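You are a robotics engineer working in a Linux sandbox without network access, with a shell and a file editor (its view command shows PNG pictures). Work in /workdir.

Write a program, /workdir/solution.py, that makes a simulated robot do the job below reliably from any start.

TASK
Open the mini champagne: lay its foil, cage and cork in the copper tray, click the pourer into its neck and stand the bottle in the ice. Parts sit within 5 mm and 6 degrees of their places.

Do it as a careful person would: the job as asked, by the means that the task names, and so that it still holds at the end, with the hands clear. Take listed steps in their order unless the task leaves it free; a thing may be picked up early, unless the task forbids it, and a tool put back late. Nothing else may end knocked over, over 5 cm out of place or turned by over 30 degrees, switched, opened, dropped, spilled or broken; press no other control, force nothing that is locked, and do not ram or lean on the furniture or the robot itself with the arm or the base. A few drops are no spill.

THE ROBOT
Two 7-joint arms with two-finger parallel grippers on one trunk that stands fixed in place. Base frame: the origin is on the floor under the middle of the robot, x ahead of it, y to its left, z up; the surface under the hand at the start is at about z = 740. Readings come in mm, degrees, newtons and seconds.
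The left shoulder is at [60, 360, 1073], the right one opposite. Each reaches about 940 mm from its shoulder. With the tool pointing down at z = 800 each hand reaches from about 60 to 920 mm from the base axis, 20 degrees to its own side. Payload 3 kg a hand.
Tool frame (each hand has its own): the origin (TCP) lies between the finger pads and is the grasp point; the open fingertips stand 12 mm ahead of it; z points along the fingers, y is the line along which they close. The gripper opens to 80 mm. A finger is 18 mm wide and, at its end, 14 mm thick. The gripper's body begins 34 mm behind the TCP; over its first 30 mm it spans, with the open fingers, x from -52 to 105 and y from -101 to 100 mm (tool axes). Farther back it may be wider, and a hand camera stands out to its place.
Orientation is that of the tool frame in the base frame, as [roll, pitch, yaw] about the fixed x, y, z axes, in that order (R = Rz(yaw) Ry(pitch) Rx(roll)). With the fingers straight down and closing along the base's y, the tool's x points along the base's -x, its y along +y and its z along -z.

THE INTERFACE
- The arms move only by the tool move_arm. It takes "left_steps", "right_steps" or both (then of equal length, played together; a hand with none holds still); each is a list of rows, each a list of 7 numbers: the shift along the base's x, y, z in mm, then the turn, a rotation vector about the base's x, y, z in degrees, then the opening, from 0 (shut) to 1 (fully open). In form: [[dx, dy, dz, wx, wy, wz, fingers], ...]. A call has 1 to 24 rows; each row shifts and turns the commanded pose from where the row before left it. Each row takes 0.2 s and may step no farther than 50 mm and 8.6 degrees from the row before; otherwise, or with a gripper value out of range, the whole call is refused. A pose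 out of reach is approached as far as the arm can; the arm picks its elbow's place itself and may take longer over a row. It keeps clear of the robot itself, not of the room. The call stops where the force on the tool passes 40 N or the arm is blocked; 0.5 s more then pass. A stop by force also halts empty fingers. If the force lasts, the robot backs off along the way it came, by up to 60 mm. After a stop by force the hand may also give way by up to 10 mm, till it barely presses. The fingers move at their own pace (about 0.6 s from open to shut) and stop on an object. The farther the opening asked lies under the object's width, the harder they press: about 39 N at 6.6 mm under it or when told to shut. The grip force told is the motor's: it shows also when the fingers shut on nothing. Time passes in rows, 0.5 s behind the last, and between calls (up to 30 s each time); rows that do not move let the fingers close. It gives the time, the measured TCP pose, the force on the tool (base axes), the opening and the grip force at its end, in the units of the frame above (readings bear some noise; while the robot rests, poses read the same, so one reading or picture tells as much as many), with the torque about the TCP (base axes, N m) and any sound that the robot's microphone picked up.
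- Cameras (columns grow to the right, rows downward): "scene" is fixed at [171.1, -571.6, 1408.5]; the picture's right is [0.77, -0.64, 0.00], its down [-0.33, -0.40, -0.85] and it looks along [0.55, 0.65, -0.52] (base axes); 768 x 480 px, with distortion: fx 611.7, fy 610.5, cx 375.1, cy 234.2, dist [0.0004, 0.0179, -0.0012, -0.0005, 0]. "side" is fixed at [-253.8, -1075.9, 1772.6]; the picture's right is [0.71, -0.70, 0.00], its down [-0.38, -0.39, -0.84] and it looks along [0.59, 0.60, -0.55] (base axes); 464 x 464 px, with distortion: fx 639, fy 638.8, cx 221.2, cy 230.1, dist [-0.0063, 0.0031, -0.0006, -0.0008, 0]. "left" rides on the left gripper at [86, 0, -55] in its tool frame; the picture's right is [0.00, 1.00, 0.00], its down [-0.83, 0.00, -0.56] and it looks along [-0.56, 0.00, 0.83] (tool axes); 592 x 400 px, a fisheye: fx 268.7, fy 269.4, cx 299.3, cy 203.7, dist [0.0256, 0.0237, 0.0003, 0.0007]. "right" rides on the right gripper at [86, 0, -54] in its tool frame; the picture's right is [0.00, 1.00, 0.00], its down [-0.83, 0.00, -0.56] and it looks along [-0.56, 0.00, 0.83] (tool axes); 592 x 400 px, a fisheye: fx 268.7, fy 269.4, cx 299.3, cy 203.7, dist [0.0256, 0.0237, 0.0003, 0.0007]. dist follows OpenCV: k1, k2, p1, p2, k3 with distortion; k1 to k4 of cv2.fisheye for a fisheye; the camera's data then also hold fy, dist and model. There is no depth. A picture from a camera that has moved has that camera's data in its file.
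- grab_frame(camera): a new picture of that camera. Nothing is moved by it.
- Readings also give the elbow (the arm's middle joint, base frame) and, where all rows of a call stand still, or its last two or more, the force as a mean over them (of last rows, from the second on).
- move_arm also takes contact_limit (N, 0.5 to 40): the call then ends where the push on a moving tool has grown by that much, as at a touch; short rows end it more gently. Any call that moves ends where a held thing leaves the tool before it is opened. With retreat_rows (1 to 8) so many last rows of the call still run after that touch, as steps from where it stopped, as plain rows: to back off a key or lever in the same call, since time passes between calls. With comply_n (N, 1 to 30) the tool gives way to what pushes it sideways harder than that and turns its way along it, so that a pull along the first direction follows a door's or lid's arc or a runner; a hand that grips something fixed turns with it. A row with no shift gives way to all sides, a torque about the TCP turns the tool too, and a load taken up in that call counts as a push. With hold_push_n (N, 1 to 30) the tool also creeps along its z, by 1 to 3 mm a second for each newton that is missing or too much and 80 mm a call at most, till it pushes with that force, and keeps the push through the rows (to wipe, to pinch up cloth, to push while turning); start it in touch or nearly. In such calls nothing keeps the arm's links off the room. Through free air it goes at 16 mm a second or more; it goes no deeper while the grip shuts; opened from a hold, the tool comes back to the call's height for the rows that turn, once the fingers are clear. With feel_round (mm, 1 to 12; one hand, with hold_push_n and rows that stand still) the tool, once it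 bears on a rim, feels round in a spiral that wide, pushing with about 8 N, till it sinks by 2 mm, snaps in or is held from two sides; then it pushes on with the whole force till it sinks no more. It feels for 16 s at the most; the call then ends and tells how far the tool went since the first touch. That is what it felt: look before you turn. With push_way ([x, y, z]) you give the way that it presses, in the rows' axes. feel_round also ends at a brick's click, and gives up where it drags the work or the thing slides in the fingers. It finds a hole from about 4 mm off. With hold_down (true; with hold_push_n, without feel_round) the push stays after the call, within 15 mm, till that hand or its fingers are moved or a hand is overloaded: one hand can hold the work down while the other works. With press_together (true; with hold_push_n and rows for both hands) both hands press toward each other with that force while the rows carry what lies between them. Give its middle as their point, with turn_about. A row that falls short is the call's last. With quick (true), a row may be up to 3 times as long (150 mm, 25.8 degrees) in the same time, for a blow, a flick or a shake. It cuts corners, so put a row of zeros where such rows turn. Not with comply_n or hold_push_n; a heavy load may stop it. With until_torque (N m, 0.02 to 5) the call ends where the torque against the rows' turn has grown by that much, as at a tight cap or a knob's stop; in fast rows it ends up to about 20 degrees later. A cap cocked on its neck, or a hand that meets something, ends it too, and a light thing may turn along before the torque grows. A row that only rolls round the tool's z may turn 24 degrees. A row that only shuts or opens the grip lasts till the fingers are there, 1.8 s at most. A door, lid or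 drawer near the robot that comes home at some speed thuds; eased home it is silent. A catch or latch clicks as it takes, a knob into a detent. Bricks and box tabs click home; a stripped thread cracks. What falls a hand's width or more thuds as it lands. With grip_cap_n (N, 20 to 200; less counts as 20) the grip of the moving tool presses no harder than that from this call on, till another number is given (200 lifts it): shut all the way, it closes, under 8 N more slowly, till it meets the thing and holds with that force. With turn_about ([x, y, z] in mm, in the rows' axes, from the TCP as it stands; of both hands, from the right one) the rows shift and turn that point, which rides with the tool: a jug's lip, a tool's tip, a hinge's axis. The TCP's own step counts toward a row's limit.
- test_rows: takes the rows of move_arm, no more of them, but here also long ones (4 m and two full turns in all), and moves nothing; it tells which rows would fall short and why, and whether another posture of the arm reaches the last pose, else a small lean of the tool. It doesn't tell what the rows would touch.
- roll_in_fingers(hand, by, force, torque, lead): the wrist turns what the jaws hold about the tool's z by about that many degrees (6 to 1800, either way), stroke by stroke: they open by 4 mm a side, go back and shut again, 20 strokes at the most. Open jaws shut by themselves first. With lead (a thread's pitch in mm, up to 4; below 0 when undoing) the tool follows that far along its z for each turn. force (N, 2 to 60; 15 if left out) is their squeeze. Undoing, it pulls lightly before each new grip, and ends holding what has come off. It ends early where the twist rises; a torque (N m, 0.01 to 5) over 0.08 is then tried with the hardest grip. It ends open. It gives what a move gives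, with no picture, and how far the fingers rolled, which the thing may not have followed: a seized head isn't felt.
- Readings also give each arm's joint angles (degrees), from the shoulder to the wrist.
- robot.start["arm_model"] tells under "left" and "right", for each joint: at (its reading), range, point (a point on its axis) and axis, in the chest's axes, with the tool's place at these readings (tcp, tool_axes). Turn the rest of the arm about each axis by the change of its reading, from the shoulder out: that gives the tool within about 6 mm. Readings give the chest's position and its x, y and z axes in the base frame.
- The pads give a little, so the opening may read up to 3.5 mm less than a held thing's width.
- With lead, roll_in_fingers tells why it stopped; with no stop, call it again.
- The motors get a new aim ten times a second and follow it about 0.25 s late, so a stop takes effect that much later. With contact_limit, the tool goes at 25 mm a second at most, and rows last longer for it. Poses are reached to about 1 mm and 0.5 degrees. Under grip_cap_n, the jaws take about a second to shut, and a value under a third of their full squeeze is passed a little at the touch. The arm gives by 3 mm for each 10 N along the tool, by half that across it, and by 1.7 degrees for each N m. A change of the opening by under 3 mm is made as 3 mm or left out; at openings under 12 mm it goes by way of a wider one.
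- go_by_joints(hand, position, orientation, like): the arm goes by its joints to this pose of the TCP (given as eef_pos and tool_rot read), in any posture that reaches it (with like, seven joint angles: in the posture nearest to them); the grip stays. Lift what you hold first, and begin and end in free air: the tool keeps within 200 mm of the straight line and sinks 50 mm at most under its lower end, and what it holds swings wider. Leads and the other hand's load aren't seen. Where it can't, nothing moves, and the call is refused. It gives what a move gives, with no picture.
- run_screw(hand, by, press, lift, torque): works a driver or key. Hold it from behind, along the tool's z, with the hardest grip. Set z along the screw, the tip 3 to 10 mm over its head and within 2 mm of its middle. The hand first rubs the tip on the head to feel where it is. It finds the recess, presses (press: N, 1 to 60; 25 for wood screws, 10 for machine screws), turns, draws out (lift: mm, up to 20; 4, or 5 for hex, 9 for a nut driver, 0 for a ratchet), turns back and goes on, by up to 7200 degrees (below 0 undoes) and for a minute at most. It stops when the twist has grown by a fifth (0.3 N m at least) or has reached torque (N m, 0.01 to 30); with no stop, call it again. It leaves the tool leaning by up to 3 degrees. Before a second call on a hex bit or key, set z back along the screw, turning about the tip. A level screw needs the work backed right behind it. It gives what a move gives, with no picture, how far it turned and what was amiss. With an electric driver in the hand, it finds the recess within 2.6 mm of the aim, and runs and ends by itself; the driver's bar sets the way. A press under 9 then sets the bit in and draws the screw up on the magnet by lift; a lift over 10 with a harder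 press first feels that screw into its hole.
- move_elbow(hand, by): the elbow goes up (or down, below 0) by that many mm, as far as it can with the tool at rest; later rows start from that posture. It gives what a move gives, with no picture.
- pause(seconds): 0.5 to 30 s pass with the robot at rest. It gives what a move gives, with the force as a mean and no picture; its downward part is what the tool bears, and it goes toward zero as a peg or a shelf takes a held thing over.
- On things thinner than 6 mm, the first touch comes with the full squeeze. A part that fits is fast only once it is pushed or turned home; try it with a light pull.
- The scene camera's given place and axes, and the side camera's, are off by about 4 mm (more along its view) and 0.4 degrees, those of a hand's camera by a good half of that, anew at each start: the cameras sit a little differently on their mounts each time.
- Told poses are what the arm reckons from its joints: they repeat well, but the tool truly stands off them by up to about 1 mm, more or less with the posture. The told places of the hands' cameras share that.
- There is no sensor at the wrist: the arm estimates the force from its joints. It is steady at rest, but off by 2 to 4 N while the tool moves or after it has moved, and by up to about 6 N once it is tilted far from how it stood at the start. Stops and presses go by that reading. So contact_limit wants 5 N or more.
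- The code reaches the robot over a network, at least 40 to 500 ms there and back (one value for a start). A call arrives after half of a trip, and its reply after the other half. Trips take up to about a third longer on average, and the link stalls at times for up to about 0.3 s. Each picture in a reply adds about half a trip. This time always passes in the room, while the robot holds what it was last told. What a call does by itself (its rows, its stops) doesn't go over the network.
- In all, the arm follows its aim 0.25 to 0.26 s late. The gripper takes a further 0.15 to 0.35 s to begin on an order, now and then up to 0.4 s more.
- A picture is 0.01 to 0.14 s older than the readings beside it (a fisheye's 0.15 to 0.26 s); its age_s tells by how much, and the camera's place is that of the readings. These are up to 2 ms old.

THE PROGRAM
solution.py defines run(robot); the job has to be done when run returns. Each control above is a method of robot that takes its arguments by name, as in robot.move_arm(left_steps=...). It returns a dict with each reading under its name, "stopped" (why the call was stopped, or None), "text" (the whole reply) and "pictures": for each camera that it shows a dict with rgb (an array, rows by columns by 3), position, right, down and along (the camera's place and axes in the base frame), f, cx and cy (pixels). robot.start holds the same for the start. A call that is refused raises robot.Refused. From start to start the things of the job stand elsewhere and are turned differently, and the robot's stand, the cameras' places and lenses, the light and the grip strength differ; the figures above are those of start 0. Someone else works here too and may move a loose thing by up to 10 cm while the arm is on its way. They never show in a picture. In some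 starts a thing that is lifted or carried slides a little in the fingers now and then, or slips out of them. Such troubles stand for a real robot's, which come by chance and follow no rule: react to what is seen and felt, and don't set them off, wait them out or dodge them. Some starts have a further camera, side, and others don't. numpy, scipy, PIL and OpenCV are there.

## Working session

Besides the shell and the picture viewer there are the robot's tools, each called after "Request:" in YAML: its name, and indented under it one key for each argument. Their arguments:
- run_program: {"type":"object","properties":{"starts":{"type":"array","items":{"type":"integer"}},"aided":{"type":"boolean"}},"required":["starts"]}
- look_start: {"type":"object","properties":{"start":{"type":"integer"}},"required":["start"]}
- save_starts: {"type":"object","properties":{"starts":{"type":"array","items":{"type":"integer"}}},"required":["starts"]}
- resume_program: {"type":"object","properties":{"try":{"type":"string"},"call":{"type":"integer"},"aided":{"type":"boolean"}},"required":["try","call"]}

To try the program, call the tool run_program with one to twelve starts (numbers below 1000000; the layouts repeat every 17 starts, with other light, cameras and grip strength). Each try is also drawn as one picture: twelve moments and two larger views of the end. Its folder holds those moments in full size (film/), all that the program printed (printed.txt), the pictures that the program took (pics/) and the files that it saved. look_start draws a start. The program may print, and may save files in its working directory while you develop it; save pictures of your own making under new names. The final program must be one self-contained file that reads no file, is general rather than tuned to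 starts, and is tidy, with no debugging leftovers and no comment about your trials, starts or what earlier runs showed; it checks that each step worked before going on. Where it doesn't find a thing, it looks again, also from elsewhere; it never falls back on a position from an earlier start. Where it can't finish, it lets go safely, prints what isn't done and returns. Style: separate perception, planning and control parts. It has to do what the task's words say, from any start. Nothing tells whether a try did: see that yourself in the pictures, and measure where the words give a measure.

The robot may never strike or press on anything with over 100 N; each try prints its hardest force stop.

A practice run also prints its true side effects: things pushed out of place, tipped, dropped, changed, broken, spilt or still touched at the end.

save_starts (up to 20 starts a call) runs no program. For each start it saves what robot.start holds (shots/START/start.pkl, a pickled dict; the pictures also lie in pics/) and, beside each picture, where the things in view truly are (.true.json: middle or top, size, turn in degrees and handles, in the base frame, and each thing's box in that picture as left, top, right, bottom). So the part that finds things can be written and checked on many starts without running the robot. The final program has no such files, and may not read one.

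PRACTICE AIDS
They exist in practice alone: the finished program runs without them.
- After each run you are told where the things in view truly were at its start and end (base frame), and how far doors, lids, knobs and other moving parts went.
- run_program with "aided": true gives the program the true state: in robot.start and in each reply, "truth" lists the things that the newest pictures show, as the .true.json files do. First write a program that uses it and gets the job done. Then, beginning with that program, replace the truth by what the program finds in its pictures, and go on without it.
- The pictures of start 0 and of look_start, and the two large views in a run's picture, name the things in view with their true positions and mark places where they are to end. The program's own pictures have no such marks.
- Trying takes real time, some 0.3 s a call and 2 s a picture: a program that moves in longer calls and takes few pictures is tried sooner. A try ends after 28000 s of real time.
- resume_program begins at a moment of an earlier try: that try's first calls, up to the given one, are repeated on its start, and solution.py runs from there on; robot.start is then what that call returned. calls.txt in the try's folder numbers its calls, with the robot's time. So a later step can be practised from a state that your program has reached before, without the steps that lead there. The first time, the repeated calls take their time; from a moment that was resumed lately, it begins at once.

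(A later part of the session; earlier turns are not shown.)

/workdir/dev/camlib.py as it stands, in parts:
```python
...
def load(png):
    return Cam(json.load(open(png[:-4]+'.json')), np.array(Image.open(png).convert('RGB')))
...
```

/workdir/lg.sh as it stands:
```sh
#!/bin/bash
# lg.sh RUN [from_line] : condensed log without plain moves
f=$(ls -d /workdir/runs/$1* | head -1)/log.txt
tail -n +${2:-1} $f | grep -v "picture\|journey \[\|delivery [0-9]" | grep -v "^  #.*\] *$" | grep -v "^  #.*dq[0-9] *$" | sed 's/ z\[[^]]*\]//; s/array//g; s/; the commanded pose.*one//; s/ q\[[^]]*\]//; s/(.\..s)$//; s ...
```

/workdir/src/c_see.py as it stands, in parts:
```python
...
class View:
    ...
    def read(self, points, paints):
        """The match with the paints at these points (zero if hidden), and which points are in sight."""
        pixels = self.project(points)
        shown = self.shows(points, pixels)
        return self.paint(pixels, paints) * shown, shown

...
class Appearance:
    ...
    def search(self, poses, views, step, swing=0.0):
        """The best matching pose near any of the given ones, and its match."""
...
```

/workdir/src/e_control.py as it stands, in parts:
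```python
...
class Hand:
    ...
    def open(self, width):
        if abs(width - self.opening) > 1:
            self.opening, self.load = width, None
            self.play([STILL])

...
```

```bash
cd /workdir; cat src/e_control.py
```

```text
# ======================================================================================
# Control
# ======================================================================================

MOST_ROWS = 24
STILL = np.zeros(6)
TOUCH = 7.0     # the force that tells of a touch, safely above the noise of a moving arm
SLIDE = 20.0    # a load may have slid down in the fingers by this much, and then touches early


class Setback(Exception):
    """A step has not had its effect, but may be tried again."""


def roll_pitch_yaw(axes):
    yaw = bearing(axes[:, 0])
    rest = about(UP, -yaw) @ axes
    return np.degrees([np.arctan2(-rest[1, 2], rest[1, 1]), np.arctan2(-rest[2, 0], rest[0, 0])]).tolist() + [float(yaw)]


class Rig:
    """The link to the robot, with its latest readings and the sounds that it has picked up."""

    def __init__(self, robot):
        self.robot, self.reading, self.sounds = robot, robot.start, ''

    def call(self, control, **arguments):
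        """Runs a control and returns why it was stopped, if it was."""
        try:
            self.reading = getattr(self.robot, control)(**arguments)
        except self.robot.Refused as refusal:
            raise Setback(f'{control} was refused: {refusal}') from refusal
        self.sounds += ' '.join(line for line in self.reading['text'].splitlines() if line.startswith('heard'))
        return self.reading['stopped']

    def picture(self, camera):
        self.call('pause', seconds=0.5)     # pictures are older than the poses told with them
        return self.robot.grab_frame(camera=camera)['pictures'][camera]


class Hand:
    """Drives one arm with its gripper and camera."""

    def __init__(self, rig, side):
        self.rig, self.side = rig, side
        self.arm = Arm(rig.robot.start, side)
        self.opening = self.width   # as asked of the fingers
        self.load = None
        self.mount_error = Pose()

    def read(self, name):
        return np.array(self.rig.reading[f'{self.side}_{name}'], float)

    @property
    def tool(self):
        return Pose(self.read('eef_pos'), Rotation.from_euler('xyz', self.read('tool_rot'), degrees=True).as_matrix())

    @property
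    def joints(self):
        return self.read('joint angles')

    @property
    def width(self):
        return float(self.read('width'))

    @property
    def holding(self):
        return self.opening == 0 and self.width > 8

    def solids(self):
        return self.arm.solids(self.joints, self.width)

    def calibrate(self):
        self.open(FULL_OPENING)
        picture = self.rig.picture(self.side)
        self.mount_error = calibrate_camera(picture, self.tool)

    def look(self):
        picture = self.rig.picture(self.side)
        return View(picture, self.mount_error, hand_solids(self.tool, self.width))

    def play(self, steps, **options):
        rows = [[*map(float, step), min(self.opening / FULL_OPENING, 1.0)] for step in steps]
        return self.rig.call('move_arm', **{f'{self.side}_steps': rows}, **options)

    def open(self, width):
        if abs(width - self.opening) > 1:
            self.opening, self.load = width, None
            self.play([STILL])

    def close(self, squeeze):
        self.opening = 0
        self.play([STILL], grip_cap_n=squeeze)

    def follow(self, path, **options):
        """Runs along a path, and returns why it was stopped, if it was."""
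        while path:
            path = sweep(self.tool, path[0]) + path[1:]
            poses, path = join([self.tool] + path[:MOST_ROWS]), path[MOST_ROWS:]
            if len(poses) > 1 and (stopped := self.play(np.hstack(poses[:-1].step_to(poses[1:])), **options)):
                return stopped
            if not self.tool.near(poses[-1], 12, 4):
                return 'the pose is out of reach'

    def move(self, path):
        if stopped := self.follow(path):
            self.arm.shunned.append(self.joints)
            raise Setback(f'the {self.side} arm was stopped: {stopped}')

    def move_to(self, goal, step=ROW_SHIFT):
        self.move(sweep(self.tool, goal, shift=step))

    def settle(self, goal):
        """Moves to a pose in free air as closely as the arm can."""
        for _ in range(2):
            if not self.tool.near(goal, 1, 0.7):
                self.move_to(goal, 15)

    def feel_to(self, goal, step=5.0, force=TOUCH):
        """Moves slowly towards a pose, and tells whether a touch ended the move."""
        return bool(self.follow(sweep(self.tool, goal, shift=step), contact_limit=force))

    def swing(self, posture):
        tool = self.arm.forward(posture)[0]
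        self.arm.shunned.append(posture)    # unless the arm gets there
        if stopped := self.rig.call('go_by_joints', hand=self.side, position=tool.at.tolist(),
                                    orientation=roll_pitch_yaw(tool.axes), like=posture.tolist()):
            raise Setback(f'the {self.side} arm was stopped: {stopped}')
        self.arm.shunned.pop()

    def back_off(self, distance):
        self.move_to(backed(self.tool, distance), 12)

    def lift(self, height):
        """Pulls straight up, slowly at first, and tells whether the load came off its seat."""
        start = self.tool
        slow = start.shifted(UP * min(height, 30))
        if self.follow(sweep(start, slow, shift=3) + sweep(slow, start.shifted(UP * height), shift=10)) or self.read('force')[2] < -15:
            self.move_to(start, 3)
            return False
        return True

    def lower(self, release):
        """Lowers the load till it bears on something, and tells how far above the release that is."""
        if self.tool.at[2] < release.at[2] + SLIDE + 3 or not self.feel_to(release.shifted((SLIDE + 2) * UP)):
            before = np.inf
            while self.tool.at[2] < before - 1.5:    # an early touch counts once it repeats
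                before = self.tool.at[2]
                if not self.feel_to(release.shifted(-1.2 * UP), 1.2, 5) or self.tool.at[2] < release.at[2] + 3:
                    break
        return self.tool.at[2] - release.at[2]

    def set_down(self, release):
        if self.lower(release) > SLIDE:
            raise Setback(f'the {self.load.shape.name} met something on its way down')

    def press_home(self):
        """Pushes down, harder each time, and tells whether a click was heard."""
        self.rig.sounds = ''
        for force in (14, 21, 26, 30):
            self.play([STILL] * 10, hold_push_n=force, push_way=[0, 0, -1])
            if 'snap' in self.rig.sounds:
                break
        self.ease()
        return 'snap' in self.rig.sounds

    def feel_round(self):
        """Feels for a hole under the load, which bears on its rim, and tells whether the load sank in."""
        height = self.tool.at[2]
        self.play([STILL] * 10, hold_push_n=8, push_way=[0, 0, -1], feel_round=6)
        self.ease()
        return self.tool.at[2] < height - 6

    def ease(self):
        """Raises the arm's aim until the tool no longer presses down."""
        for _ in range(8):
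            push = self.read('force')[2]
            if push < 3:
                break
            self.play([np.append(UP * min(0.4 * push, 4), np.zeros(3)), STILL, STILL])
```

```bash
cd /workdir; cat src/f_job.py; cat dev/tail.py
```

```text
# ======================================================================================
# The job
# ======================================================================================

MOST_MOVES = 10     # for one thing, with all regrips and second tries
WELL_PLACED, STILL_PLACED, IN_THE_WELL = 3.2, 4.2, 12.0     # the well in the ice centres the bottle by itself
SURVEY_POINTS = np.array([(x, y, TABLE) for x, y in ((650, 0), (400, -50), (650, -300), (650, 220), (850, -100), (400, -330), (400, 200))])
PARKED = Pose((540, -390, 1080), hand_frame(35, 0))


def persevere(step, tries=3):
    """Runs a step, again after a setback."""
    for _ in range(tries - 1):
        try:
            return step()
        except Setback as setback:
            print(f'Trying again, since {setback}.')
    return step()


class Job:
    """The left hand holds the bottle; the right hand fetches and places everything."""

    def __init__(self, robot):
        self.rig, self.scene = Rig(robot), Scene()
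        self.left, self.right = Hand(self.rig, 'left'), Hand(self.rig, 'right')
        self.slips = Counter()

    def steps(self):
        return [('find the bottle, the pourer and the tray', self.survey),
                ('bring the tray within reach', self.draw_tray_near),
                ('take hold of the bottle', self.hold_bottle),
                ('lay the foil in the tray', lambda: self.lay(FOIL)),
                ('lay the cage in the tray', lambda: self.lay(CAGE)),
                ('lay the cork in the tray', lambda: self.lay(CORK)),
                ('click the pourer into the neck', self.fit_pourer),
                ('see that the parts are still in place', self.review_parts),
                ('stand the bottle in the ice', self.chill_bottle),
                ('check the finished tray', self.review_parts),
                ('move the hands clear', self.park)]

    # Getting about

    def other(self, hand):
        return self.right if hand is self.left else self.left

    def planner(self, hand, *without):
        return Planner(hand.arm, self.scene.solids(*without) + self.other(hand).solids(), self.scene.poses)

    def spots(self, hand, thing):
        return staging_spots(self.scene, thing, hand.tool.at if hand.load else self.scene.pose(thing).at,
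                             hand.arm.shoulder, self.planner(hand, thing).solids)

    def travel(self, hand, posture):
        try:
            for leg in self.planner(hand).journey(hand.joints, posture, hand.opening):
                if isinstance(leg, list):
                    hand.move(leg)
                else:
                    hand.swing(leg)
        except (NoWay, Setback) as trouble:
            hand.arm.shunned.append(posture)
            raise Setback(trouble) from trouble

    def park(self):
        self.travel(self.right, self.right.arm.solve(PARKED[None])[0][0])

    def withdraw(self, hand):
        """Takes an empty hand as far from where it is as a plain move can."""
        paths = [path for path, _ in self.planner(hand).ways_out(hand.joints, hand.opening) if path]
        hand.move(max(paths, key=lambda path: np.linalg.norm(path[-1].at - hand.tool.at), default=[]))

    # Looking

    def look(self, hand):
        return hand.look().behind(self.other(hand).solids())

    def spot(self, thing, view):
        """Whether the view shows the thing, at its known place or anywhere else."""
        return (thing in self.scene.poses and self.scene.confirm(thing, view)) or self.scene.find(thing, [view])

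    def search(self, thing, focus=None, fronts=UP[None]):
        """Looks for a thing from one place after another, first round where it was last seen. Returns the view that shows it."""
        nearby = [(self.scene.poses[thing].at + 40 * UP if focus is None else focus, 300, fronts)] * 3 if thing in self.scene.poses else []
        eyes = []
        for target, distance, fronts in nearby + [(point, 450, UP[None]) for point in SURVEY_POINTS]:
            try:
                self.travel(self.right, self.planner(self.right).lookout(target, distance, eyes, fronts))
            except (NoWay, Setback):
                continue
            view = self.look(self.right)
            eyes.append(view.eye)
            found = self.spot(thing, view)
            if TRAY in self.scene.poses:
                self.scene.map_table(view)
            if found:
                return view
        raise NoWay(f'the {thing.name} is nowhere to be seen')

    def locate(self, thing, view):
        if not self.spot(thing, view):
            self.search(thing)

    def read_label(self):
        """Looks squarely at an edge of the bottle's label, which tells how the bottle and its cage are turned."""
        for _ in range(3):
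            if not self.scene.label_is_clear():
                self.search(BOTTLE, fronts=towards(self.scene.pose(BOTTLE).yaw + np.array(LABEL_EDGES)))

    def survey(self):
        for hand in (self.left, self.right):
            hand.calibrate()
        views = [self.look(self.left), self.look(self.right)]
        self.park()
        views.append(self.look(self.right))
        for thing in (TRAY, LEAFLET, STAND, BOTTLE):
            if not self.scene.find(thing, views):
                self.search(thing)
        for view in views:
            self.scene.map_table(view)

    # Picking and placing

    def approach(self, hand, thing, plan):
        """Brings the hand before a thing, and returns the transfer that `plan` makes for where it is seen from there."""
        for _ in range(4):
            transfer, expected = plan(), self.scene.pose(thing)
            if transfer is None:
                raise NoWay(f'there is no way to take the {thing.name}')
            hand.open(transfer.load.grip.opening)
            self.travel(hand, transfer.posture)
            self.locate(self.scene.whole(thing), self.look(hand))
            pick = self.scene.pose(thing) @ transfer.load.held.inverse()
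            if self.scene.pose(thing).near(expected, 5, 8) and hand.tool.near(backed(pick, transfer.load.grip.standoff), 25, 12):
                return replace(transfer, pick=pick)
        raise Setback(f'the {thing.name} is not where it was seen before')

    def pick_up(self, hand, thing, transfer):
        load, grip = transfer.load, transfer.load.grip
        hand.settle(backed(transfer.pick, grip.standoff))
        if not hand.feel_to(transfer.pick):
            hand.close(grip.squeezes[min(self.slips[thing], len(grip.squeezes) - 1)])
        gripped = hand.holding and fits_between(load.shape, load.held.inverse().at[2], hand.width)
        if not (gripped and hand.lift(grip.lift)):
            hand.open(grip.opening)
            hand.move_to(backed(transfer.pick, grip.standoff), 12)
            raise Setback(f'the {thing.name} did not come along with the fingers')
        hand.load = replace(load, base=self.scene.bases.get(thing))
        self.scene.take(thing)

    def check_load(self, hand, goal):
        """Feels how the load sits in the fingers, and looks at what it is to be put on."""
        if not hand.holding:
            raise Setback(f'the {hand.load.shape.name} has slipped out of the fingers')
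        hand.load = hand.load.slid(hand.width)
        if goal.anchor and not self.spot(goal.anchor, self.look(hand).behind(hand.load.solids(hand.tool))):
            raise Setback(f'the {goal.anchor.name} is out of sight')

    def carry(self, hand, goal):
        """Brings the load to above its goal, and returns the tool's pose for letting it go."""
        for _ in range(4):
            place, path = self.planner(hand).delivery(hand.joints, hand.tool, hand.load, goal)
            hand.move(path)
            self.check_load(hand, goal)
            release = self.scene.poses.get(goal.anchor, Pose()) @ place @ hand.load.held.inverse()
            if hand.tool.near(release.shifted(goal.rise * UP), 6, 5):
                hand.settle(release.shifted(goal.rise * UP))
                return release
        raise Setback(f'the {hand.load.shape.name} does not come to rest above its place')

    def let_go(self, hand, thing):
        load = hand.load
        self.scene.put(thing, self.scene.settled(load.shape, hand.tool @ load.held))
        hand.open(load.grip.opening)
        hand.back_off(load.grip.standoff)

    def put_down(self, hand, thing, release):
        hand.set_down(release)
        self.let_go(hand, thing)
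        self.locate(thing, self.look(hand))

    def recover(self, hand, thing):
        """After a setback: lifts a load that is still held clear, or looks for one that is lost."""
        if hand.holding:
            hand.feel_to(hand.tool.shifted(15 * UP))
        elif hand.load:
            base = hand.load.base
            self.slips[thing] += 1
            self.let_go(hand, thing)
            view = self.look(hand)
            if base and self.scene.is_seated(thing, base, view):
                self.scene.seat(thing, base)
            else:
                self.locate(thing, view)

    def handle(self, hand, thing, goals, plan, finish):
        """Takes a thing to its goal, with regrips and second tries, until `finish` reports that it is in place."""
        hops = 0
        for _ in range(MOST_MOVES):
            try:
                if not hand.load:
                    goal = goals(hops)
                    transfer = self.approach(hand, thing, lambda: plan(goal))
                    aim = transfer.goal
                    self.pick_up(hand, thing, transfer)
                try:
                    release = self.carry(hand, aim)
                except NoWay:
                    aim = rest_goal(hand.load.shape, self.spots(hand, thing))
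                    release = self.carry(hand, aim)
                hops += 1
                if aim is not goal:
                    self.put_down(hand, thing, release)
                elif finish(release):
                    return
            except Setback as setback:
                print(f'Trying again, since {setback}.')
                self.recover(hand, thing)
        raise NoWay(f'the {thing.name} does not get to its place')

    def fetch(self, thing, goals, finish):
        def plan(goal):
            if thing in (CAGE, BOTTLE) and self.scene.whole(thing) is BOTTLE:
                self.read_label()
            return plan_transfer(self.planner(self.right, thing), self.scene.shape(thing), self.scene.pose(thing),
                                 GRIPS[thing], goal, self.spots(self.right, thing))

        self.handle(self.right, thing, goals, plan, finish)

    def slide_tray(self, transfer, place):
        """Slides the tray over the table by its bucket."""
        hand, held = self.right, transfer.load.held
        hand.settle(backed(transfer.pick, 40))
        if not hand.feel_to(transfer.pick):
            hand.close(WALL_GRIP.squeezes[0])
        if hand.holding:
            hand.follow(sweep(hand.tool, place @ held.inverse(), shift=4, angle=2))
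            self.scene.put(TRAY, self.scene.settled(TRAY, hand.tool @ held))
        hand.open(WALL_GRIP.opening)
        hand.back_off(WALL_GRIP.standoff)
        self.locate(TRAY, self.look(hand))

    # The steps

    def draw_tray_near(self):
        hand, scene = self.right, self.scene
        place = tray_in_reach(scene, hand.arm)
        for _ in range(4):
            expected = scene.pose(TRAY)
            if place is None or expected.near(place, 4, 3):
                break
            transfer = self.approach(hand, TRAY, lambda: self.planner(hand, TRAY).tow(scene.pose(TRAY), place))
            if scene.pose(TRAY).near(expected, 12, 6):
                self.slide_tray(transfer, place)
            else:
                place = tray_in_reach(scene, hand.arm)
        self.park()

    def hold_bottle(self):
        def plan(goal):
            return self.planner(self.left, BOTTLE).transfer(self.scene.shape(BOTTLE), self.scene.pose(BOTTLE), BODY_GRIP, goal)

        def finish(release):
            self.left.set_down(release)
            self.scene.put(BOTTLE, self.scene.settled(BOTTLE, self.left.tool @ self.left.load.held))
            return True

        self.handle(self.left, BOTTLE, lambda _: work_goal(self.scene, self.right.arm.shoulder), plan, finish)

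    def lay(self, thing):
        def finish(release):
            self.put_down(self.right, thing, release)
            return self.scene.misplacement(thing) < (IN_THE_WELL if thing is BOTTLE else WELL_PLACED)

        self.fetch(thing, lambda hops: tray_goal(thing, keep_yaw=thing in (CAGE, BOTTLE) and hops < 4), finish)

    def fit_pourer(self):
        def finish(release):
            short = self.right.lower(release.shifted(2 * UP))
            if short > SLIDE or (short > 12 and not self.right.feel_round()):
                raise Setback('the pourer did not find the neck')
            if not self.right.press_home():
                raise Setback('the pourer did not click')
            self.let_go(self.right, POURER)
            self.scene.seat(POURER, BOTTLE)
            return True

        self.fetch(POURER, lambda _: NECK_GOAL, finish)

    def review_parts(self):
        for _ in range(3):
            view = self.search(TRAY, (self.scene.pose(TRAY) @ IN_TRAY[FOIL]).at)
            for part in PARTS:
                if self.scene.in_sight(part, view):
                    self.locate(part, view)
                else:
                    self.search(part)
            astray = [part for part in PARTS if self.scene.misplacement(part) > STILL_PLACED]
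            for part in astray:
                self.lay(part)
            if not astray:
                return

    def chill_bottle(self):
        if self.left.load:
            self.let_go(self.left, BOTTLE)
            self.withdraw(self.left)
        self.lay(BOTTLE)

    def give_up(self):
        """Stands whatever is held on the table, and moves the hands clear."""
        for hand in (self.right, self.left):
            with suppress(NoWay, Setback):
                if hand.holding and hand is self.right:
                    hand.set_down(self.carry(hand, rest_goal(hand.load.shape, self.spots(hand, hand.load.shape))))
            with suppress(NoWay, Setback):
                if hand.holding:
                    hand.feel_to(hand.tool.shifted(UP * (TABLE - hand.tool.at[2])), 2)
                    grip = hand.load.grip
                    hand.open(grip.opening)
                    hand.back_off(grip.standoff)
                self.withdraw(hand)


def run(robot):
    job = Job(robot)
    steps = job.steps()
    for index, (_, step) in enumerate(steps):
        try:
            persevere(step)
        except (NoWay, Setback) as trouble:
            job.give_up()
            print(f'Stopped, since {trouble}. Not done: {"; ".join(name for name, _ in steps[index:])}.')
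            return
    print('The job is done.')


# ---- dev tail (not part of the final program)
import time as _t, pickle as _pk, traceback as _tb
np.set_printoptions(precision=1, suppress=True, linewidth=200)
_NAMES = {'chiller tray': 'tray', 'mini champagne bottle': 'bottle', 'gold foil': 'foil', 'wire cage': 'cage', 'small cork': 'cork', 'copper pourer': 'pourer', 'bottle leaflet': 'leaflet'}
_S = dict(n=0, pics=0, truth={}, job=None, t0=_t.process_time(), log=open('log.txt', 'w'), snaps=[])
def _log(*a):
    print(*a, file=_S['log'], flush=True)
def _desc(t):
    h = bearing(t.axes[:, 1]) - 90
    return f"{t.at} h{wrap(h):.0f} t{np.degrees(np.arctan2(t.z @ towards(h), -t.z[2])):.0f} l{np.degrees(np.arcsin(t.axes[2, 1])):.0f}"
def _truth(r):
    for t in r.get('truth') or []:
        _S['truth'][_NAMES.get(t['name'], t['name'])] = t
_S['last'] = {}
def _watch(r):
    job = _S['job']
    for t in r.get('truth') or []:
        if t['name'] not in _NAMES: continue
        n = _NAMES[t['name']]; c = np.array(t['centre'], float)
        if n in ('foil', 'cage', 'cork') and any(p.name == n for p in job.scene.bases): continue
        hands = [h for h in (job.left, job.right) if h.load and h.load.shape.name == n and h.holding]
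        if not hands and n == 'pourer' and job.right.load and job.right.load.shape.name == 'bottle': hands = [job.right]
        if hands: key = (hands[0].side, id(hands[0].load)); v = hands[0].tool.local(c)
        else: key = None; v = c
        old = _S['last'].get(n)
        if old and old[0] == key and np.linalg.norm(v - old[1]) < 2: continue
        if old and old[0] == key: _log(f"    !! {n} {'SLID in ' + key[0] if key else 'MOVED'} by {v - old[1]} now {c} yaw {t.get('yaw')} tilt {t.get('tilt')}")
        _S['last'][n] = key, v
_call = Rig.call
def _c(self, control, **a):
    _S['n'] += 1
    try: r = _call(self, control, **a)
    except Setback as e: _log('  REFUSED', control, e); raise
    _watch(self.reading)
    if control != 'pause':
        side = a.get('hand') or ('left' if 'left_steps' in a else 'right'); R = self.reading; h = getattr(_S['job'], side)
        opts = {k: v for k, v in a.items() if k not in ('left_steps', 'right_steps', 'hand', 'position', 'orientation', 'like', 'push_way')}
        _log(f"  #{_S['n']} {R['time']:.0f}s {side[0]} {'J' if 'hand' in a else len(a[side + '_steps'])} {opts or ''} {_desc(h.tool)} F{h.read('force')} w{h.width} q{h.joints.round().astype(int)}",
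             f"dq{np.abs(h.joints - a['like']).max():.0f}" if 'like' in a else '', r or '', *[l for l in R['text'].splitlines() if l.startswith('heard')])
    return r
Rig.call = _c
def _p(self, camera):
    self.call('pause', seconds=0.5); _S['n'] += 1; _S['pics'] += 1
    r = self.robot.grab_frame(camera=camera); _S['truth'] = {}; _truth(r); job = _S['job']; h = getattr(job, camera); sc = job.scene
    _log(f"  #{_S['n']} picture {_S['pics']} {camera}")
    def P(p): return (np.array(p.at), np.array(p.axes))
    _S['snaps'].append(dict(n=_S['n'], side=camera, reading={k: v for k, v in self.reading.items() if k != 'pictures'}, mount=P(h.mount_error), truth=dict(_S['truth']),
        poses={k.name: P(v) for k, v in sc.poses.items()}, bases={k.name: v.name for k, v in sc.bases.items()}, bare=sc.bare.astype(np.int8),
        load=h.load and (h.load.shape.name, P(h.load.held)), picture={k: v for k, v in r['pictures'][camera].items()}))
    return r['pictures'][camera]
Rig.picture = _p
def _err(thing, pose):
    t = _S['truth'].get('pourer' if thing is STAND else thing.name)
    if not t or thing is LEAFLET: return ''
    mid = pose.at if thing in (TRAY, STAND) else pose.at + pose.z * {'bottle': 190}.get(thing.name, getattr(thing, 'length', 0)) / 2
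    return f"ERR {mid - t['centre']} yaw {wrap(pose.yaw - t['yaw']):.1f} tilt {angle_between(pose.z, UP):.1f}/{t.get('tilt')}"
def _wrap(cls, name, show):
    f = getattr(cls, name)
    def g(self, *a, **k):
        t = _t.process_time()
        try: r = f(self, *a, **k)
        except (NoWay, Setback) as e: _log(f'    {name} raised {e!r} ({_t.process_time() - t:.1f}s)'); raise
        _log(f'    {name}', show(self, r, *a), f'({_t.process_time() - t:.1f}s)'); return r
    setattr(cls, name, g)
def _seen(s, r, thing, *a): return f"{thing.name} {r} " + (f"{s.poses[thing].at} y{s.poses[thing].yaw:.1f} z{s.poses[thing].z} {_err(thing, s.poses[thing])}" if r else '')
_wrap(Scene, 'confirm', _seen); _wrap(Scene, 'find', _seen)
_wrap(Scene, 'label_is_clear', lambda s, r: r)
_wrap(Hand, 'lower', lambda s, r, *a: f'{r:.1f}')
_wrap(Scene, 'misplacement', lambda s, r, thing: f'{thing.name} {r:.1f}')
_wrap(Job, 'approach', lambda s, r, hand, thing, plan: f"{thing.name} cost {r.cost:.1f} pick {_desc(r.pick)} anchor {r.goal and r.goal.anchor and r.goal.anchor.name}")
_wrap(Job, 'carry', lambda s, r, *a: _desc(r))
_wrap(Planner, 'journey', lambda s, r, *a: [len(l) if isinstance(l, list) else 'J' for l in r])
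_wrap(Planner, 'delivery', lambda s, r, *a: len(r[1]))
_init = Job.__init__
def _i(self, robot): _S['job'] = self; _init(self, robot); _truth(robot.start)
Job.__init__ = _i
_run = run
def run(robot):
    try: _run(robot)
    except Exception: _log(_tb.format_exc()); print(_tb.format_exc()[-900:])
    _pk.dump(dict(snaps=_S['snaps'], start={k: v for k, v in robot.start.items() if k != 'pictures'}), open('snaps.pkl', 'wb'))
    print(f"calls {_S['n']} pictures {_S['pics']} cpu {_t.process_time() - _S['t0']:.0f}s time {_S['job'].rig.reading['time']:.0f}s")
```

```bash
cd /workdir; for s in 117 119; do echo "== $s"; cat runs/040_start$s/printed.txt | head; ./lg.sh 040_start$s | grep -n "foil" | head -20; done
```

```text
== 117
The job is done.
calls 174 pictures 29 cpu 53s time 392s
12: approach foil cost 0.3 pick [579.1 133.8 942.7] h180 t-22 l-1 anchor tray 
18: confirm foil True [748.6 -30.9 744. ] y-142.9 ERR [-0.4 -0.9 0.3] yaw 1.1 tilt 0.0/0 
19: misplacement foil 0.9 
59: confirm foil True [748.4 -30.8 744. ] y-142.9 ERR [-0.6 -0.8 0.3] yaw 1.1 tilt 0.0/0 
62: misplacement foil 0.9 
83: confirm foil True [748.4 -30.8 744. ] y-142.9 ERR [-0.6 -0.8 0.3] yaw 1.1 tilt 0.0/0 
86: misplacement foil 1.2 
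== 119
The job is done.
calls 244 pictures 42 cpu 64s time 561s
14: approach foil cost 0.6 pick [576.5 137.6 942.8] h-50 t-15 l-1 anchor tray 
21: confirm foil True [ 788.3 -178.9 744. ] y128.7 ERR [-2.7 1.1 0.3] yaw -2.3 tilt 0.0/0 
22: misplacement foil 2.6 
68: confirm foil True [ 788.4 -179.6 744. ] y128.7 ERR [-2.6 0.4 0.3] yaw -2.3 tilt 0.0/0 
71: misplacement foil 2.6 
106: confirm foil True [ 788.5 -179.9 744. ] y128.7 ERR [-2.5 0.1 0.3] yaw -2.3 tilt 0.0/0 
109: misplacement foil 1.3 
121: confirm foil True [ 788.2 -180.2 744. ] y128.7 ERR [-2.8 -0.2 0.3] yaw -2.3 tilt 0.0/0 
124: misplacement foil 2.8 
```

```bash
cd /workdir; ./lg.sh 040_start125 | tail -20; cat runs/040_start125/printed.txt; tail -3 runs/040_start125/calls.txt | cut -c1-300; ls runs/040_start125
```

```text
 approach cork cost 3.7 pick [627.8 82.1 945.1] h29 t45 l1 anchor None (17.0s)
 #78 178s r 12 [628.6 82. 987.4] h29 t45 l1 F[-2.1 -2. 0.4] w24.2 heard: pop
 carry [ 644.9 -365.9 757. ] h110 t-45 l0 
 lower -1.8 
 confirm cork True [ 659.9 -398.6 748.4] y3.1 ERR [ 1.4 -0.1 0.6] yaw -5.9 tilt 76.0/76 
 confirm cork True [ 659.9 -398.8 748.4] y3.0 ERR [ 1.4 -0.3 0.6] yaw -6.0 tilt 76.0/76 
 approach cork cost 3.1 pick [ 659.9 -399.1 757.7] h109 t29 l-1 anchor None 
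 !! cork MOVED by [ 1. 0. 41.] now [ 654. -383. 793.] yaw 10.0 tilt 77
 carry [ 659.6 -400.4 776.1] h49 t-59 l0 
 lower -0.0 
 confirm cork True [ 658.5 -401.7 774. ] y9.5 ERR [ 0.5 -0.7 0. ] yaw 7.5 tilt 180.0/180 
 confirm cork True [ 658.6 -401.3 774. ] y9.5 ERR [ 0.6 -0.3 0. ] yaw 7.5 tilt 180.0/180 
 approach cork cost 0.3 pick [ 658.6 -401.3 772. ] h-11 t15 l0 anchor tray 
 !! cork MOVED by [ 0. 0. 42.] now [ 658. -401. 799.] yaw 3.0 tilt 179
 confirm tray True [ 783.7 -140.2 740. ] y-111.1 ERR [ -0.3 -0.2 -48. ] yaw -0.1 tilt 0.0/0 
 carry [ 727.7 -188.3 776. ] h9 t15 l-0 
 #117 270s r 19 {'contact_limit': 5} [ 728.6 -188.4 776.9] h9 t15 l-0 F[-0.1 -1.9 0.6] w14.8 stopped in row 19 (right hand): touch; the commanded pose now lies on the row
 lower 0.9 
 confirm cork True [ 726.8 -189.1 778. ] y28.9 ERR [-1.2 -0.1 0. ] yaw 6.9 tilt 180.0/180 
 misplacement cork 1.2 
124 282.8 s move_arm
125 284.1 s pause
126 284.4 s grab_frame
calls.txt
film
film.png
log.txt
pics
printed.txt
solution.py
```

```bash
cd /workdir; tail -8 runs/040_start125/log.txt | cut -c1-220; echo; ./lg.sh 040_start117 | sed -n 8,22p; echo;  ./lg.sh 040_start119 | sed -n 8,24p; grep -n "r [0-9]* " runs/040_start117/log.txt | sed -n 1,22p | cut -c1-200
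```

```text
  #121 picture 20 right
    confirm cork True [ 726.8 -189.1  778. ] y28.9 z[-0.  0. -1.] ERR [-1.2 -0.1  0. ] yaw 6.9 tilt 180.0/180 (0.0s)
    misplacement cork 1.2 (0.0s)
    journey [4, 'J', 4] (0.1s)
  #122 277s r 4  [ 715.6 -191.2  960.4] h9 t15 l-0 F[-0.6 -2.3 -0.5] w41.8 q[  4  23  11 109 -11  34  13]  
  #123 281s r J  [636.8 -90.7 959.8] h150 t0 l-0 F[-0.9 -0.9 -0.3] w41.8 q[  23   22    2  106   -1   52 -125] dq2 
  #124 283s r 4  [636.1 -90.1 831.5] h150 t-0 l0 F[-1.4 -1.1 -0.7] w41.8 q[  23   34    3  107   -3   39 -123]  
  #126 picture 21 right

 carry [578.5 132.6 823. ] h120 t-90 l-0 
 #24 52s l 6 {'contact_limit': 5} [578.9 132.2 823.9] h120 t-90 l0 F[ 1.4 -1.4 -5. ] w54.7 stopped in row 6 (left hand): touch; the commanded pose now lies on the row's l
 lower 0.9 
 confirm bottle True [578.5 136.7 739.7] y-130.1 ERR [-0.2 2.3 -0.3] yaw 1.9 tilt 0.8/0 
 approach foil cost 0.3 pick [579.1 133.8 942.7] h180 t-22 l-1 anchor tray 
 #33 75s r 14 [ 580. 132.8 1006.6] h180 t-22 l-1 F[ 0. 0.4 -0.3] w31.9 heard: pop, pop
 confirm tray True [794.7 -58.6 740. ] y107.2 ERR [ -0.3 1.4 -48. ] yaw 0.2 tilt 0.0/0 
 carry [749.5 -30.7 777. ] h167 t-23 l-0 
 #39 90s r 21 {'contact_limit': 5} [749.8 -30.4 776.2] h167 t-23 l0 F[-0.2 0.2 1.5] w31.9 stopped in row 21 (right hand): touch; the commanded pose now lies on the row's 
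 lower -0.8 
 confirm foil True [748.6 -30.9 744. ] y-142.9 ERR [-0.4 -0.9 0.3] yaw 1.1 tilt 0.0/0 
 misplacement foil 0.9 
 label_is_clear False 
 confirm bottle True [578.6 134.4 740.6] y-132.1 ERR [0.3 0.8 0.6] yaw -0.1 tilt 0.5/0 
 label_is_clear True 

 !! bottle MOVED by [0. 1. 4.] now [650. 151. 839.] yaw 150.0 tilt 0
 carry [578.5 132.6 823. ] h120 t-90 l-0 
 #27 55s l 6 {'contact_limit': 5} [578.5 132.1 824. ] h120 t-90 l0 F[-1.4 3.1 -2. ] w55.4 stopped in row 6 (left hand): touch; the commanded pose now lies on the row's li
 lower 1.0 
 confirm bottle True [575.5 138.6 739.8] y161.0 ERR [-0. 1.1 -0.2] yaw 6.0 tilt 0.4/1 
 confirm bottle True [574.9 136.4 739.8] y160.0 ERR [-0.4 -0. -0.2] yaw 5.0 tilt 0.6/1 
 approach foil cost 0.6 pick [576.5 137.6 942.8] h-50 t-15 l-1 anchor tray 
 #38 82s r 14 [ 577. 138.3 1007. ] h-50 t-15 l-0 F[ 0. 1. -1.9] w30.9 heard: pop, pop
 confirm tray True [ 744.8 -152.8 740. ] y-71.3 ERR [ 0.8 1.2 -48. ] yaw 0.7 tilt 0.0/0 
 carry [ 790.8 -179.5 777. ] h-81 t-15 l-0 
 #45 100s r 20 {'contact_limit': 5} [ 790.9 -179.6 781.6] h-81 t-15 l-0 F[ 0.5 -0.4 -0.7] w29.9 stopped in row 17 (right hand): touch; the commanded pose now lies on the 
 #46 102s r 5 {'contact_limit': 5} [ 790.9 -179.7 781.5] h-81 t-15 l0 F[ 0.8 0.5 -0.8] w29.9 stopped in row 3 (right hand): touch; the commanded pose now lies on the row'
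 lower 4.5 
 confirm foil True [ 788.3 -178.9 744. ] y128.7 ERR [-2.7 1.1 0.3] yaw -2.3 tilt 0.0/0 
 misplacement foil 2.6 
 label_is_clear False 
 confirm bottle True [576.7 139.6 741.4] y158.0 ERR [0.6 2.8 0.4] yaw 2.0 tilt 0.2/0 
6:  #9 10s r 6  [ 539.3 -390.1 1079.8] h35 t0 l0 F[ 0.6 -1.6  0.2] w80.2 q[  1 -12  -4 131  -1  61 -38]  
13:  #12 22s r 1  [ 540.1 -390.3 1080.1] h35 t-0 l0 F[ 0.3 -1.7  0.1] w80.2 q[  1 -12  -4 130  -1  61 -38]  
32:  #25 56s r 1  [ 540.3 -390.3 1079.9] h35 t-0 l0 F[ 0.4 -1.8 -1.5] w54.0 q[  1 -12  -4 130  -1  61 -38]  
34:  #26 61s r 24  [561.5 109.3 993.7] h174 t-22 l0 F[-0.7 -0.5  0.1] w54.0 q[  28   24   21  103  -36   46 -105]  
35:  #27 63s r 2  [561.1 129.5 989.3] h180 t-22 l0 F[-0.8 -0.7  0.2] w54.0 q[  28   26   21  101  -37   45 -109]  
39:  #30 66s r 1  [559.6 133.4 988.9] h-180 t-22 l-1 F[-0.5 -0.4 -0.8] w54.0 q[  28   26   22  101  -37   44 -109]  
40:  #31 68s r 11 {'contact_limit': 7.0} [579.6 132.8 942.6] h180 t-22 l-1 F[0.1 0.7 0.1] w54.0 q[  28   32   19   99  -40   40 -107]  
41:  #32 70s r 1 {'grip_cap_n': 20} [579.7 132.8 942.7] h180 t-22 l-1 F[0.1 0.9 0.3] w34.2 q[  28   32   19   98  -40   40 -107]  
42:  #33 75s r 14  [ 580.   132.8 1006.6] h180 t-22 l-1 F[ 0.   0.4 -0.3] w31.9 q[  27   27   22   97  -36   46 -112]   heard: pop, pop
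44:  #34 77s r 9  [748.3 -32.  876.7] h167 t-23 l0 F[-0.7 -0.1  1.2] w31.9 q[  17   45   12   86  -39   37 -114]  
47:  #37 80s r 1  [749.7 -30.3 876.3] h167 t-22 l-0 F[-0.3 -0.5  0.5] w31.9 q[  17   45   13   86  -38   37 -114]  
49:  #38 84s r 16 {'contact_limit': 7.0} [749.8 -30.2 800.4] h167 t-23 l0 F[-0.9  0.9 -0.3] w31.9 q[  19   53    9   83  -42   32 -110]  
50:  #39 90s r 21 {'contact_limit': 5} [749.8 -30.4 776.2] h167 t-23 l0 F[-0.2  0.2  1.5] w31.9 q[  20   56    8   81  -42   31 -109]  stopped in row 21 (right hand): the force on the tool changed by 
52:  #40 91s r 1  [749.9 -30.3 776.1] h167 t-23 l0 F[-0.2  0.3  1.3] w54.0 q[  20   56    8   81  -42   31 -109]  
53:  #41 92s r 5  [730.8 -26.1 821.6] h167 t-23 l-0 F[-0.3 -1.3 -1.4] w54.0 q[  19   48   10   88  -42   32 -108]  
59:  #44 100s r 24  [477.   48.3 911.3] h46 t20 l0 F[0.6 0.  0.5] w54.0 q[ 38  14   6 134  -4  12   2]  
60:  #45 102s r 4  [442.8  58.9 921.1] h30 t25 l-0 F[ 1.3 -1.2  0.5] w54.0 q[ 62  12 -16 138 -29   8  44]  
65:  #48 107s r 1  [442.8  59.  920.8] h30 t25 l-0 F[ 0.6 -0.8  0.3] w48.6 q[ 61  12 -16 138 -28   8  43]  
67:  #49 110s r 9  [588.6 142.  993.9] h48 t-15 l1 F[-0.9 -1.8 -0.5] w48.6 q[43 55  2 43 -2 97 -4]  
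71:  #52 113s r 1  [587.8 142.3 992.8] h48 t-15 l0 F[-0.4 -0.7 -0.5] w48.6 q[43 54  2 44 -2 96 -4]  
72:  #53 116s r 10 {'contact_limit': 7.0} [578.9 132.  945.1] h48 t-15 l0 F[-0.5 -0.3  0.5] w48.6 q[43 49  2 60 -2 86 -4]  
73:  #54 118s r 1 {'grip_cap_n': 200} [579.  132.2 945.3] h48 t-15 l0 F[-0.4 -0.5  0.8] w28.9 q[43 49  2 60 -2 86 -4]  
```

```bash
cd /workdir; free -m; dmesg 2>/dev/null | tail -3; cat > /tmp/g.py <<'E'
import pickle,glob,re
for d in sorted(glob.glob('runs/03[5-9]*')+glob.glob('runs/04*')):
    try: S=pickle.load(open(d+'/snaps.pkl','rb'))['snaps']
    except Exception as e: continue
    L=open(d+'/log.txt').read().splitlines()
    i=[k for k,l in enumerate(L) if "'grip_cap_n': 20}" in l]
    ws=[re.search(r' w([\d.]+)',L[k]).group(1) for k in i[:1]]+[re.search(r' w([\d.]+)',L[k+1]).group(1) for k in i[:1] if ' w' in L[k+1]]
    ap=[l for l in L if 'approach foil' in l][:1]
    f=[(s['reading']['right_width'],s['reading']['right_grip_force']) for s in S if s['load'] and s['load'][0]=='foil'][:1]
    c=[(s['reading']['right_width'],s['reading']['right_grip_force']) for s in S if s['load'] and s['load'][0]=='cage'][:1]
    print(d[5:],ws,f,c,ap[0].split('pick')[1][:36] if ap else '')
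E
python /tmp/g.py
```

```text
               total        used        free      shared  buff/cache   available
Mem:            3984         283        3790          13          71        3701
Swap:              0           0           0
038_start1 ['34.3', '34.3'] [(34.3, 18.6)] [(28.6, 37.2)]  [629.5  71.3 942.6] h-40 t-15 l0 an
038_start13 ['34.0', '34.0'] [(34.0, 18.2)] [(28.9, 38.2)]  [669.3  61.2 942.8] h160 t-22 l0 an
038_start16 ['34.3', '34.6'] [(34.6, 21.0)] [(29.4, 34.5)]  [578.4 135.4 942.6] h180 t-22 l-1 a
038_start4 ['33.9', '33.9'] [(33.9, 21.2)] [(28.4, 34.9)]  [621.  149.7 942.7] h-30 t-15 l-0 a
038_start5 ['34.6', '34.6'] [(34.6, 17.9)] [(28.7, 45.2)]  [387.2  60.5 942.6] h-70 t-22 l-0 a
038_start7 ['33.8', '34.0'] [(34.0, 18.4)] [(29.0, 31.8)]  [669.8  32.  942.9] h149 t-22 l-0 a
040_start110 ['34.3', '34.7'] [(34.7, 20.3)] [(28.5, 40.3)]  [589.5 125.3 942.8] h-50 t-15 l-0 a
040_start112 ['35.1', '32.8'] [(32.8, 16.9)] [(28.5, 39.5)]  [572.7 110.6 942.9] h-40 t-15 l0 an
040_start113 ['34.6', '34.8'] [(34.8, 17.2)] [(28.3, 40.5)]  [577.6 136.7 942.8] h-50 t-15 l0 an
040_start114 ['34.3', '34.3'] [(34.3, 17.3)] [(28.3, 42.4)]  [623.5  78.1 942.2] h60 t-15 l-0 an
040_start116 ['34.3', '34.5'] [(34.5, 18.4)] [(28.5, 34.7)]  [575.1 123.1 942.5] h-50 t-15 l0 an
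040_start117 ['34.2', '31.9'] [(31.9, 17.0)] [(28.9, 40.0)]  [579.1 133.8 942.7] h180 t-22 l-1 a
040_start119 ['34.1', '30.9'] [(29.9, 18.3)] [(28.6, 43.6)]  [576.5 137.6 942.8] h-50 t-15 l-1 a
040_start120 ['34.2', '34.2'] [(34.2, 18.5)] [(29.6, 39.4)]  [629.2  74.5 942.8] h-40 t-15 l0 an
040_start121 ['34.1', '33.2'] [(33.2, 18.4)] [(28.5, 32.1)]  [578.4 130.5 942.7] h-20 t-15 l-0 a
040_start122 ['34.0', '32.8'] [(32.2, 20.6)] []  [578.4 132.3 941.8] h86 t30 l-0 anc
040_start128 ['34.3', '33.3'] [(33.3, 16.9)] [(28.4, 40.6)]  [617.4 152.4 942.8] h20 t8 l0 ancho
```

```bash
cd /workdir; for d in runs/03[0-9]* runs/04*; do [ -f $d/log.txt ] && echo "$(basename $d) $(grep -A1 -m1 "'grip_cap_n': 20}" $d/log.txt | sed 's/ q\[[^]]*\]//; s/.*} //; s/ *#[0-9]* [0-9]*s r [0-9]* *//' | tr '\n' '|' | sed 's/  */ /g')"; done | cut -c1-190; grep -l "pop, pop" runs/*/log.txt
```

```text
031_start1 [629.8 71.9 942.8] h-40 t-15 l-0 F[ 0.4 -0.5 0.4] w34.3 | !! foil MOVED by [-1. 0. 24.] now [629. 72. 956.] yaw 157.0 tilt 0|
031_start13 [669.6 62.6 942.8] h160 t-22 l-0 F[ 0.4 -0.6 0.1] w34.0 | !! foil MOVED by [-1. 1. 24.] now [669. 63. 956.] yaw -170.0 tilt 1|
031_start16 
031_start4 [618.7 153.5 943.3] h-30 t-15 l-0 F[-0.8 0.4 1.8] w33.9 | !! foil MOVED by [ 0. 1. 25.] now [619. 154. 957.] yaw 161.0 tilt 0|
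031_start5 
031_start7 [669.7 40.4 943.3] h150 t-22 l-0 F[-1.5 -0.5 -0.2] w34.0 | !! foil MOVED by [ 2. 1. 23.] now [669. 41. 955.] yaw -41.0 tilt 1|
038_start1 [629.7 70.9 942.9] h-40 t-15 l-0 F[ 0.6 -0.4 1.1] w34.3 |[ 629.9 70.9 1001.1] h-40 t-15 l-0 F[ 0.3 -0.3 0.3] w34.3 heard: pop|
038_start13 [669.5 61.6 943.6] h160 t-22 l0 F[ 1. 0.2 -0.2] w34.0 |[ 669. 61.6 1001.2] h160 t-22 l0 F[ 0.5 0.6 -1.1] w34.0 heard: pop|
038_start16 [578.8 135.7 942.6] h179 t-22 l-0 F[-0.2 -1.4 -0.2] w34.3 |[ 578.8 135.6 1000.2] h179 t-22 l-1 F[ 0. 1.3 -1.6] w34.6 heard: pop|
038_start4 [620.4 150.4 942.3] h-30 t-15 l-0 F[0.4 0.9 1.2] w33.9 |[ 620.6 149.5 1000.1] h-30 t-15 l-0 F[0. 1. 0.2] w33.9 heard: pop|
038_start5 [386.8 61.1 942.8] h-70 t-22 l-0 F[-0.8 -1.9 -1.3] w34.6 |[ 387.1 60.1 1001.2] h-70 t-22 l-0 F[-0.7 -2.6 -3.6] w34.6 heard: pop|
038_start7 [670.1 31.3 943.6] h149 t-22 l-0 F[-0.3 -0.3 0.2] w33.8 |[ 670.1 31.6 1000.9] h149 t-22 l-0 F[-0.1 0.4 -1.5] w34.0 heard: pop|
040_start110 [590. 125.3 942.5] h-50 t-15 l-1 F[1.4 0.8 1.7] w34.3 |[ 590.4 124.8 1007.2] h-50 t-15 l-1 F[1.1 1.4 0.8] w34.7 heard: pop|
040_start112 [573.4 110.8 943.2] h-40 t-15 l1 F[ 0.8 0. -1.4] w35.1 |[ 572.7 110.4 1006.8] h-40 t-15 l0 F[-0.5 -1.4 0. ] w32.8 heard: pop|
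040_start113 [577.4 136.9 942.5] h-50 t-15 l-0 F[-1. 0.1 1.9] w34.6 |[ 577.1 137.6 1006.6] h-50 t-15 l-0 F[-0.7 1.1 -0.4] w34.8 heard: pop|
040_start114 [623.4 78.6 942.9] h60 t-15 l-0 F[-1.8 -0.4 -0.1] w34.3 |[ 623.3 77.8 1006.6] h60 t-15 l-0 F[-0.3 0.1 -1.4] w34.3 heard: pop|
040_start116 [575.3 123.3 942.7] h-50 t-15 l1 F[-0.4 3.1 0.1] w34.3 |[ 574.6 122.9 1006.2] h-50 t-15 l0 F[-1.3 1.3 -3.4] w34.5 heard: pop|
040_start117 [579.7 132.8 942.7] h180 t-22 l-1 F[0.1 0.9 0.3] w34.2 |[ 580. 132.8 1006.6] h180 t-22 l-1 F[ 0. 0.4 -0.3] w31.9 heard: pop, pop|
040_start119 [576.7 138.1 943.1] h-50 t-15 l-1 F[0.9 1.3 0.8] w34.1 |[ 577. 138.3 1007. ] h-50 t-15 l-0 F[ 0. 1. -1.9] w30.9 heard: pop, pop|
040_start120 [629.1 75.2 942.2] h-40 t-16 l0 F[-0.5 -0.1 0.4] w34.2 |[ 629.3 75.2 1006.4] h-40 t-15 l0 F[ 0. 0.8 -1.9] w34.2 heard: pop|
040_start121 [578.2 130.4 943.5] h-20 t-15 l-0 F[ 3.6 -0.9 2.7] w34.1 |[ 578.7 130.6 1006.9] h-20 t-15 l-0 F[-0.5 -2.4 1. ] w33.2 heard: pop|
040_start122 [578.5 132.2 941.2] h86 t30 l0 F[1.6 0.7 2.8] w34.0 |[ 578.6 132.2 1006.2] h86 t30 l-0 F[ 2.1 1.6 -0.3] w32.8 heard: pop, pop|
040_start125 [626.8 82.5 942.6] h-30 t-15 l0 F[-0.2 -0.5 0.2] w34.0 |[ 627.2 82.8 1007.1] h-30 t-15 l0 F[ 0.2 -0.1 -1.3] w34.2 heard: pop|
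040_start128 [618.4 153.3 942.5] h19 t8 l0 F[ 0.8 -0.2 0.2] w34.3 |[ 618.6 154.1 1005.9] h19 t8 l0 F[-0.4 -0.9 0.7] w33.3 heard: pop|
runs/040_start117/log.txt
runs/040_start119/log.txt
runs/040_start122/log.txt
```

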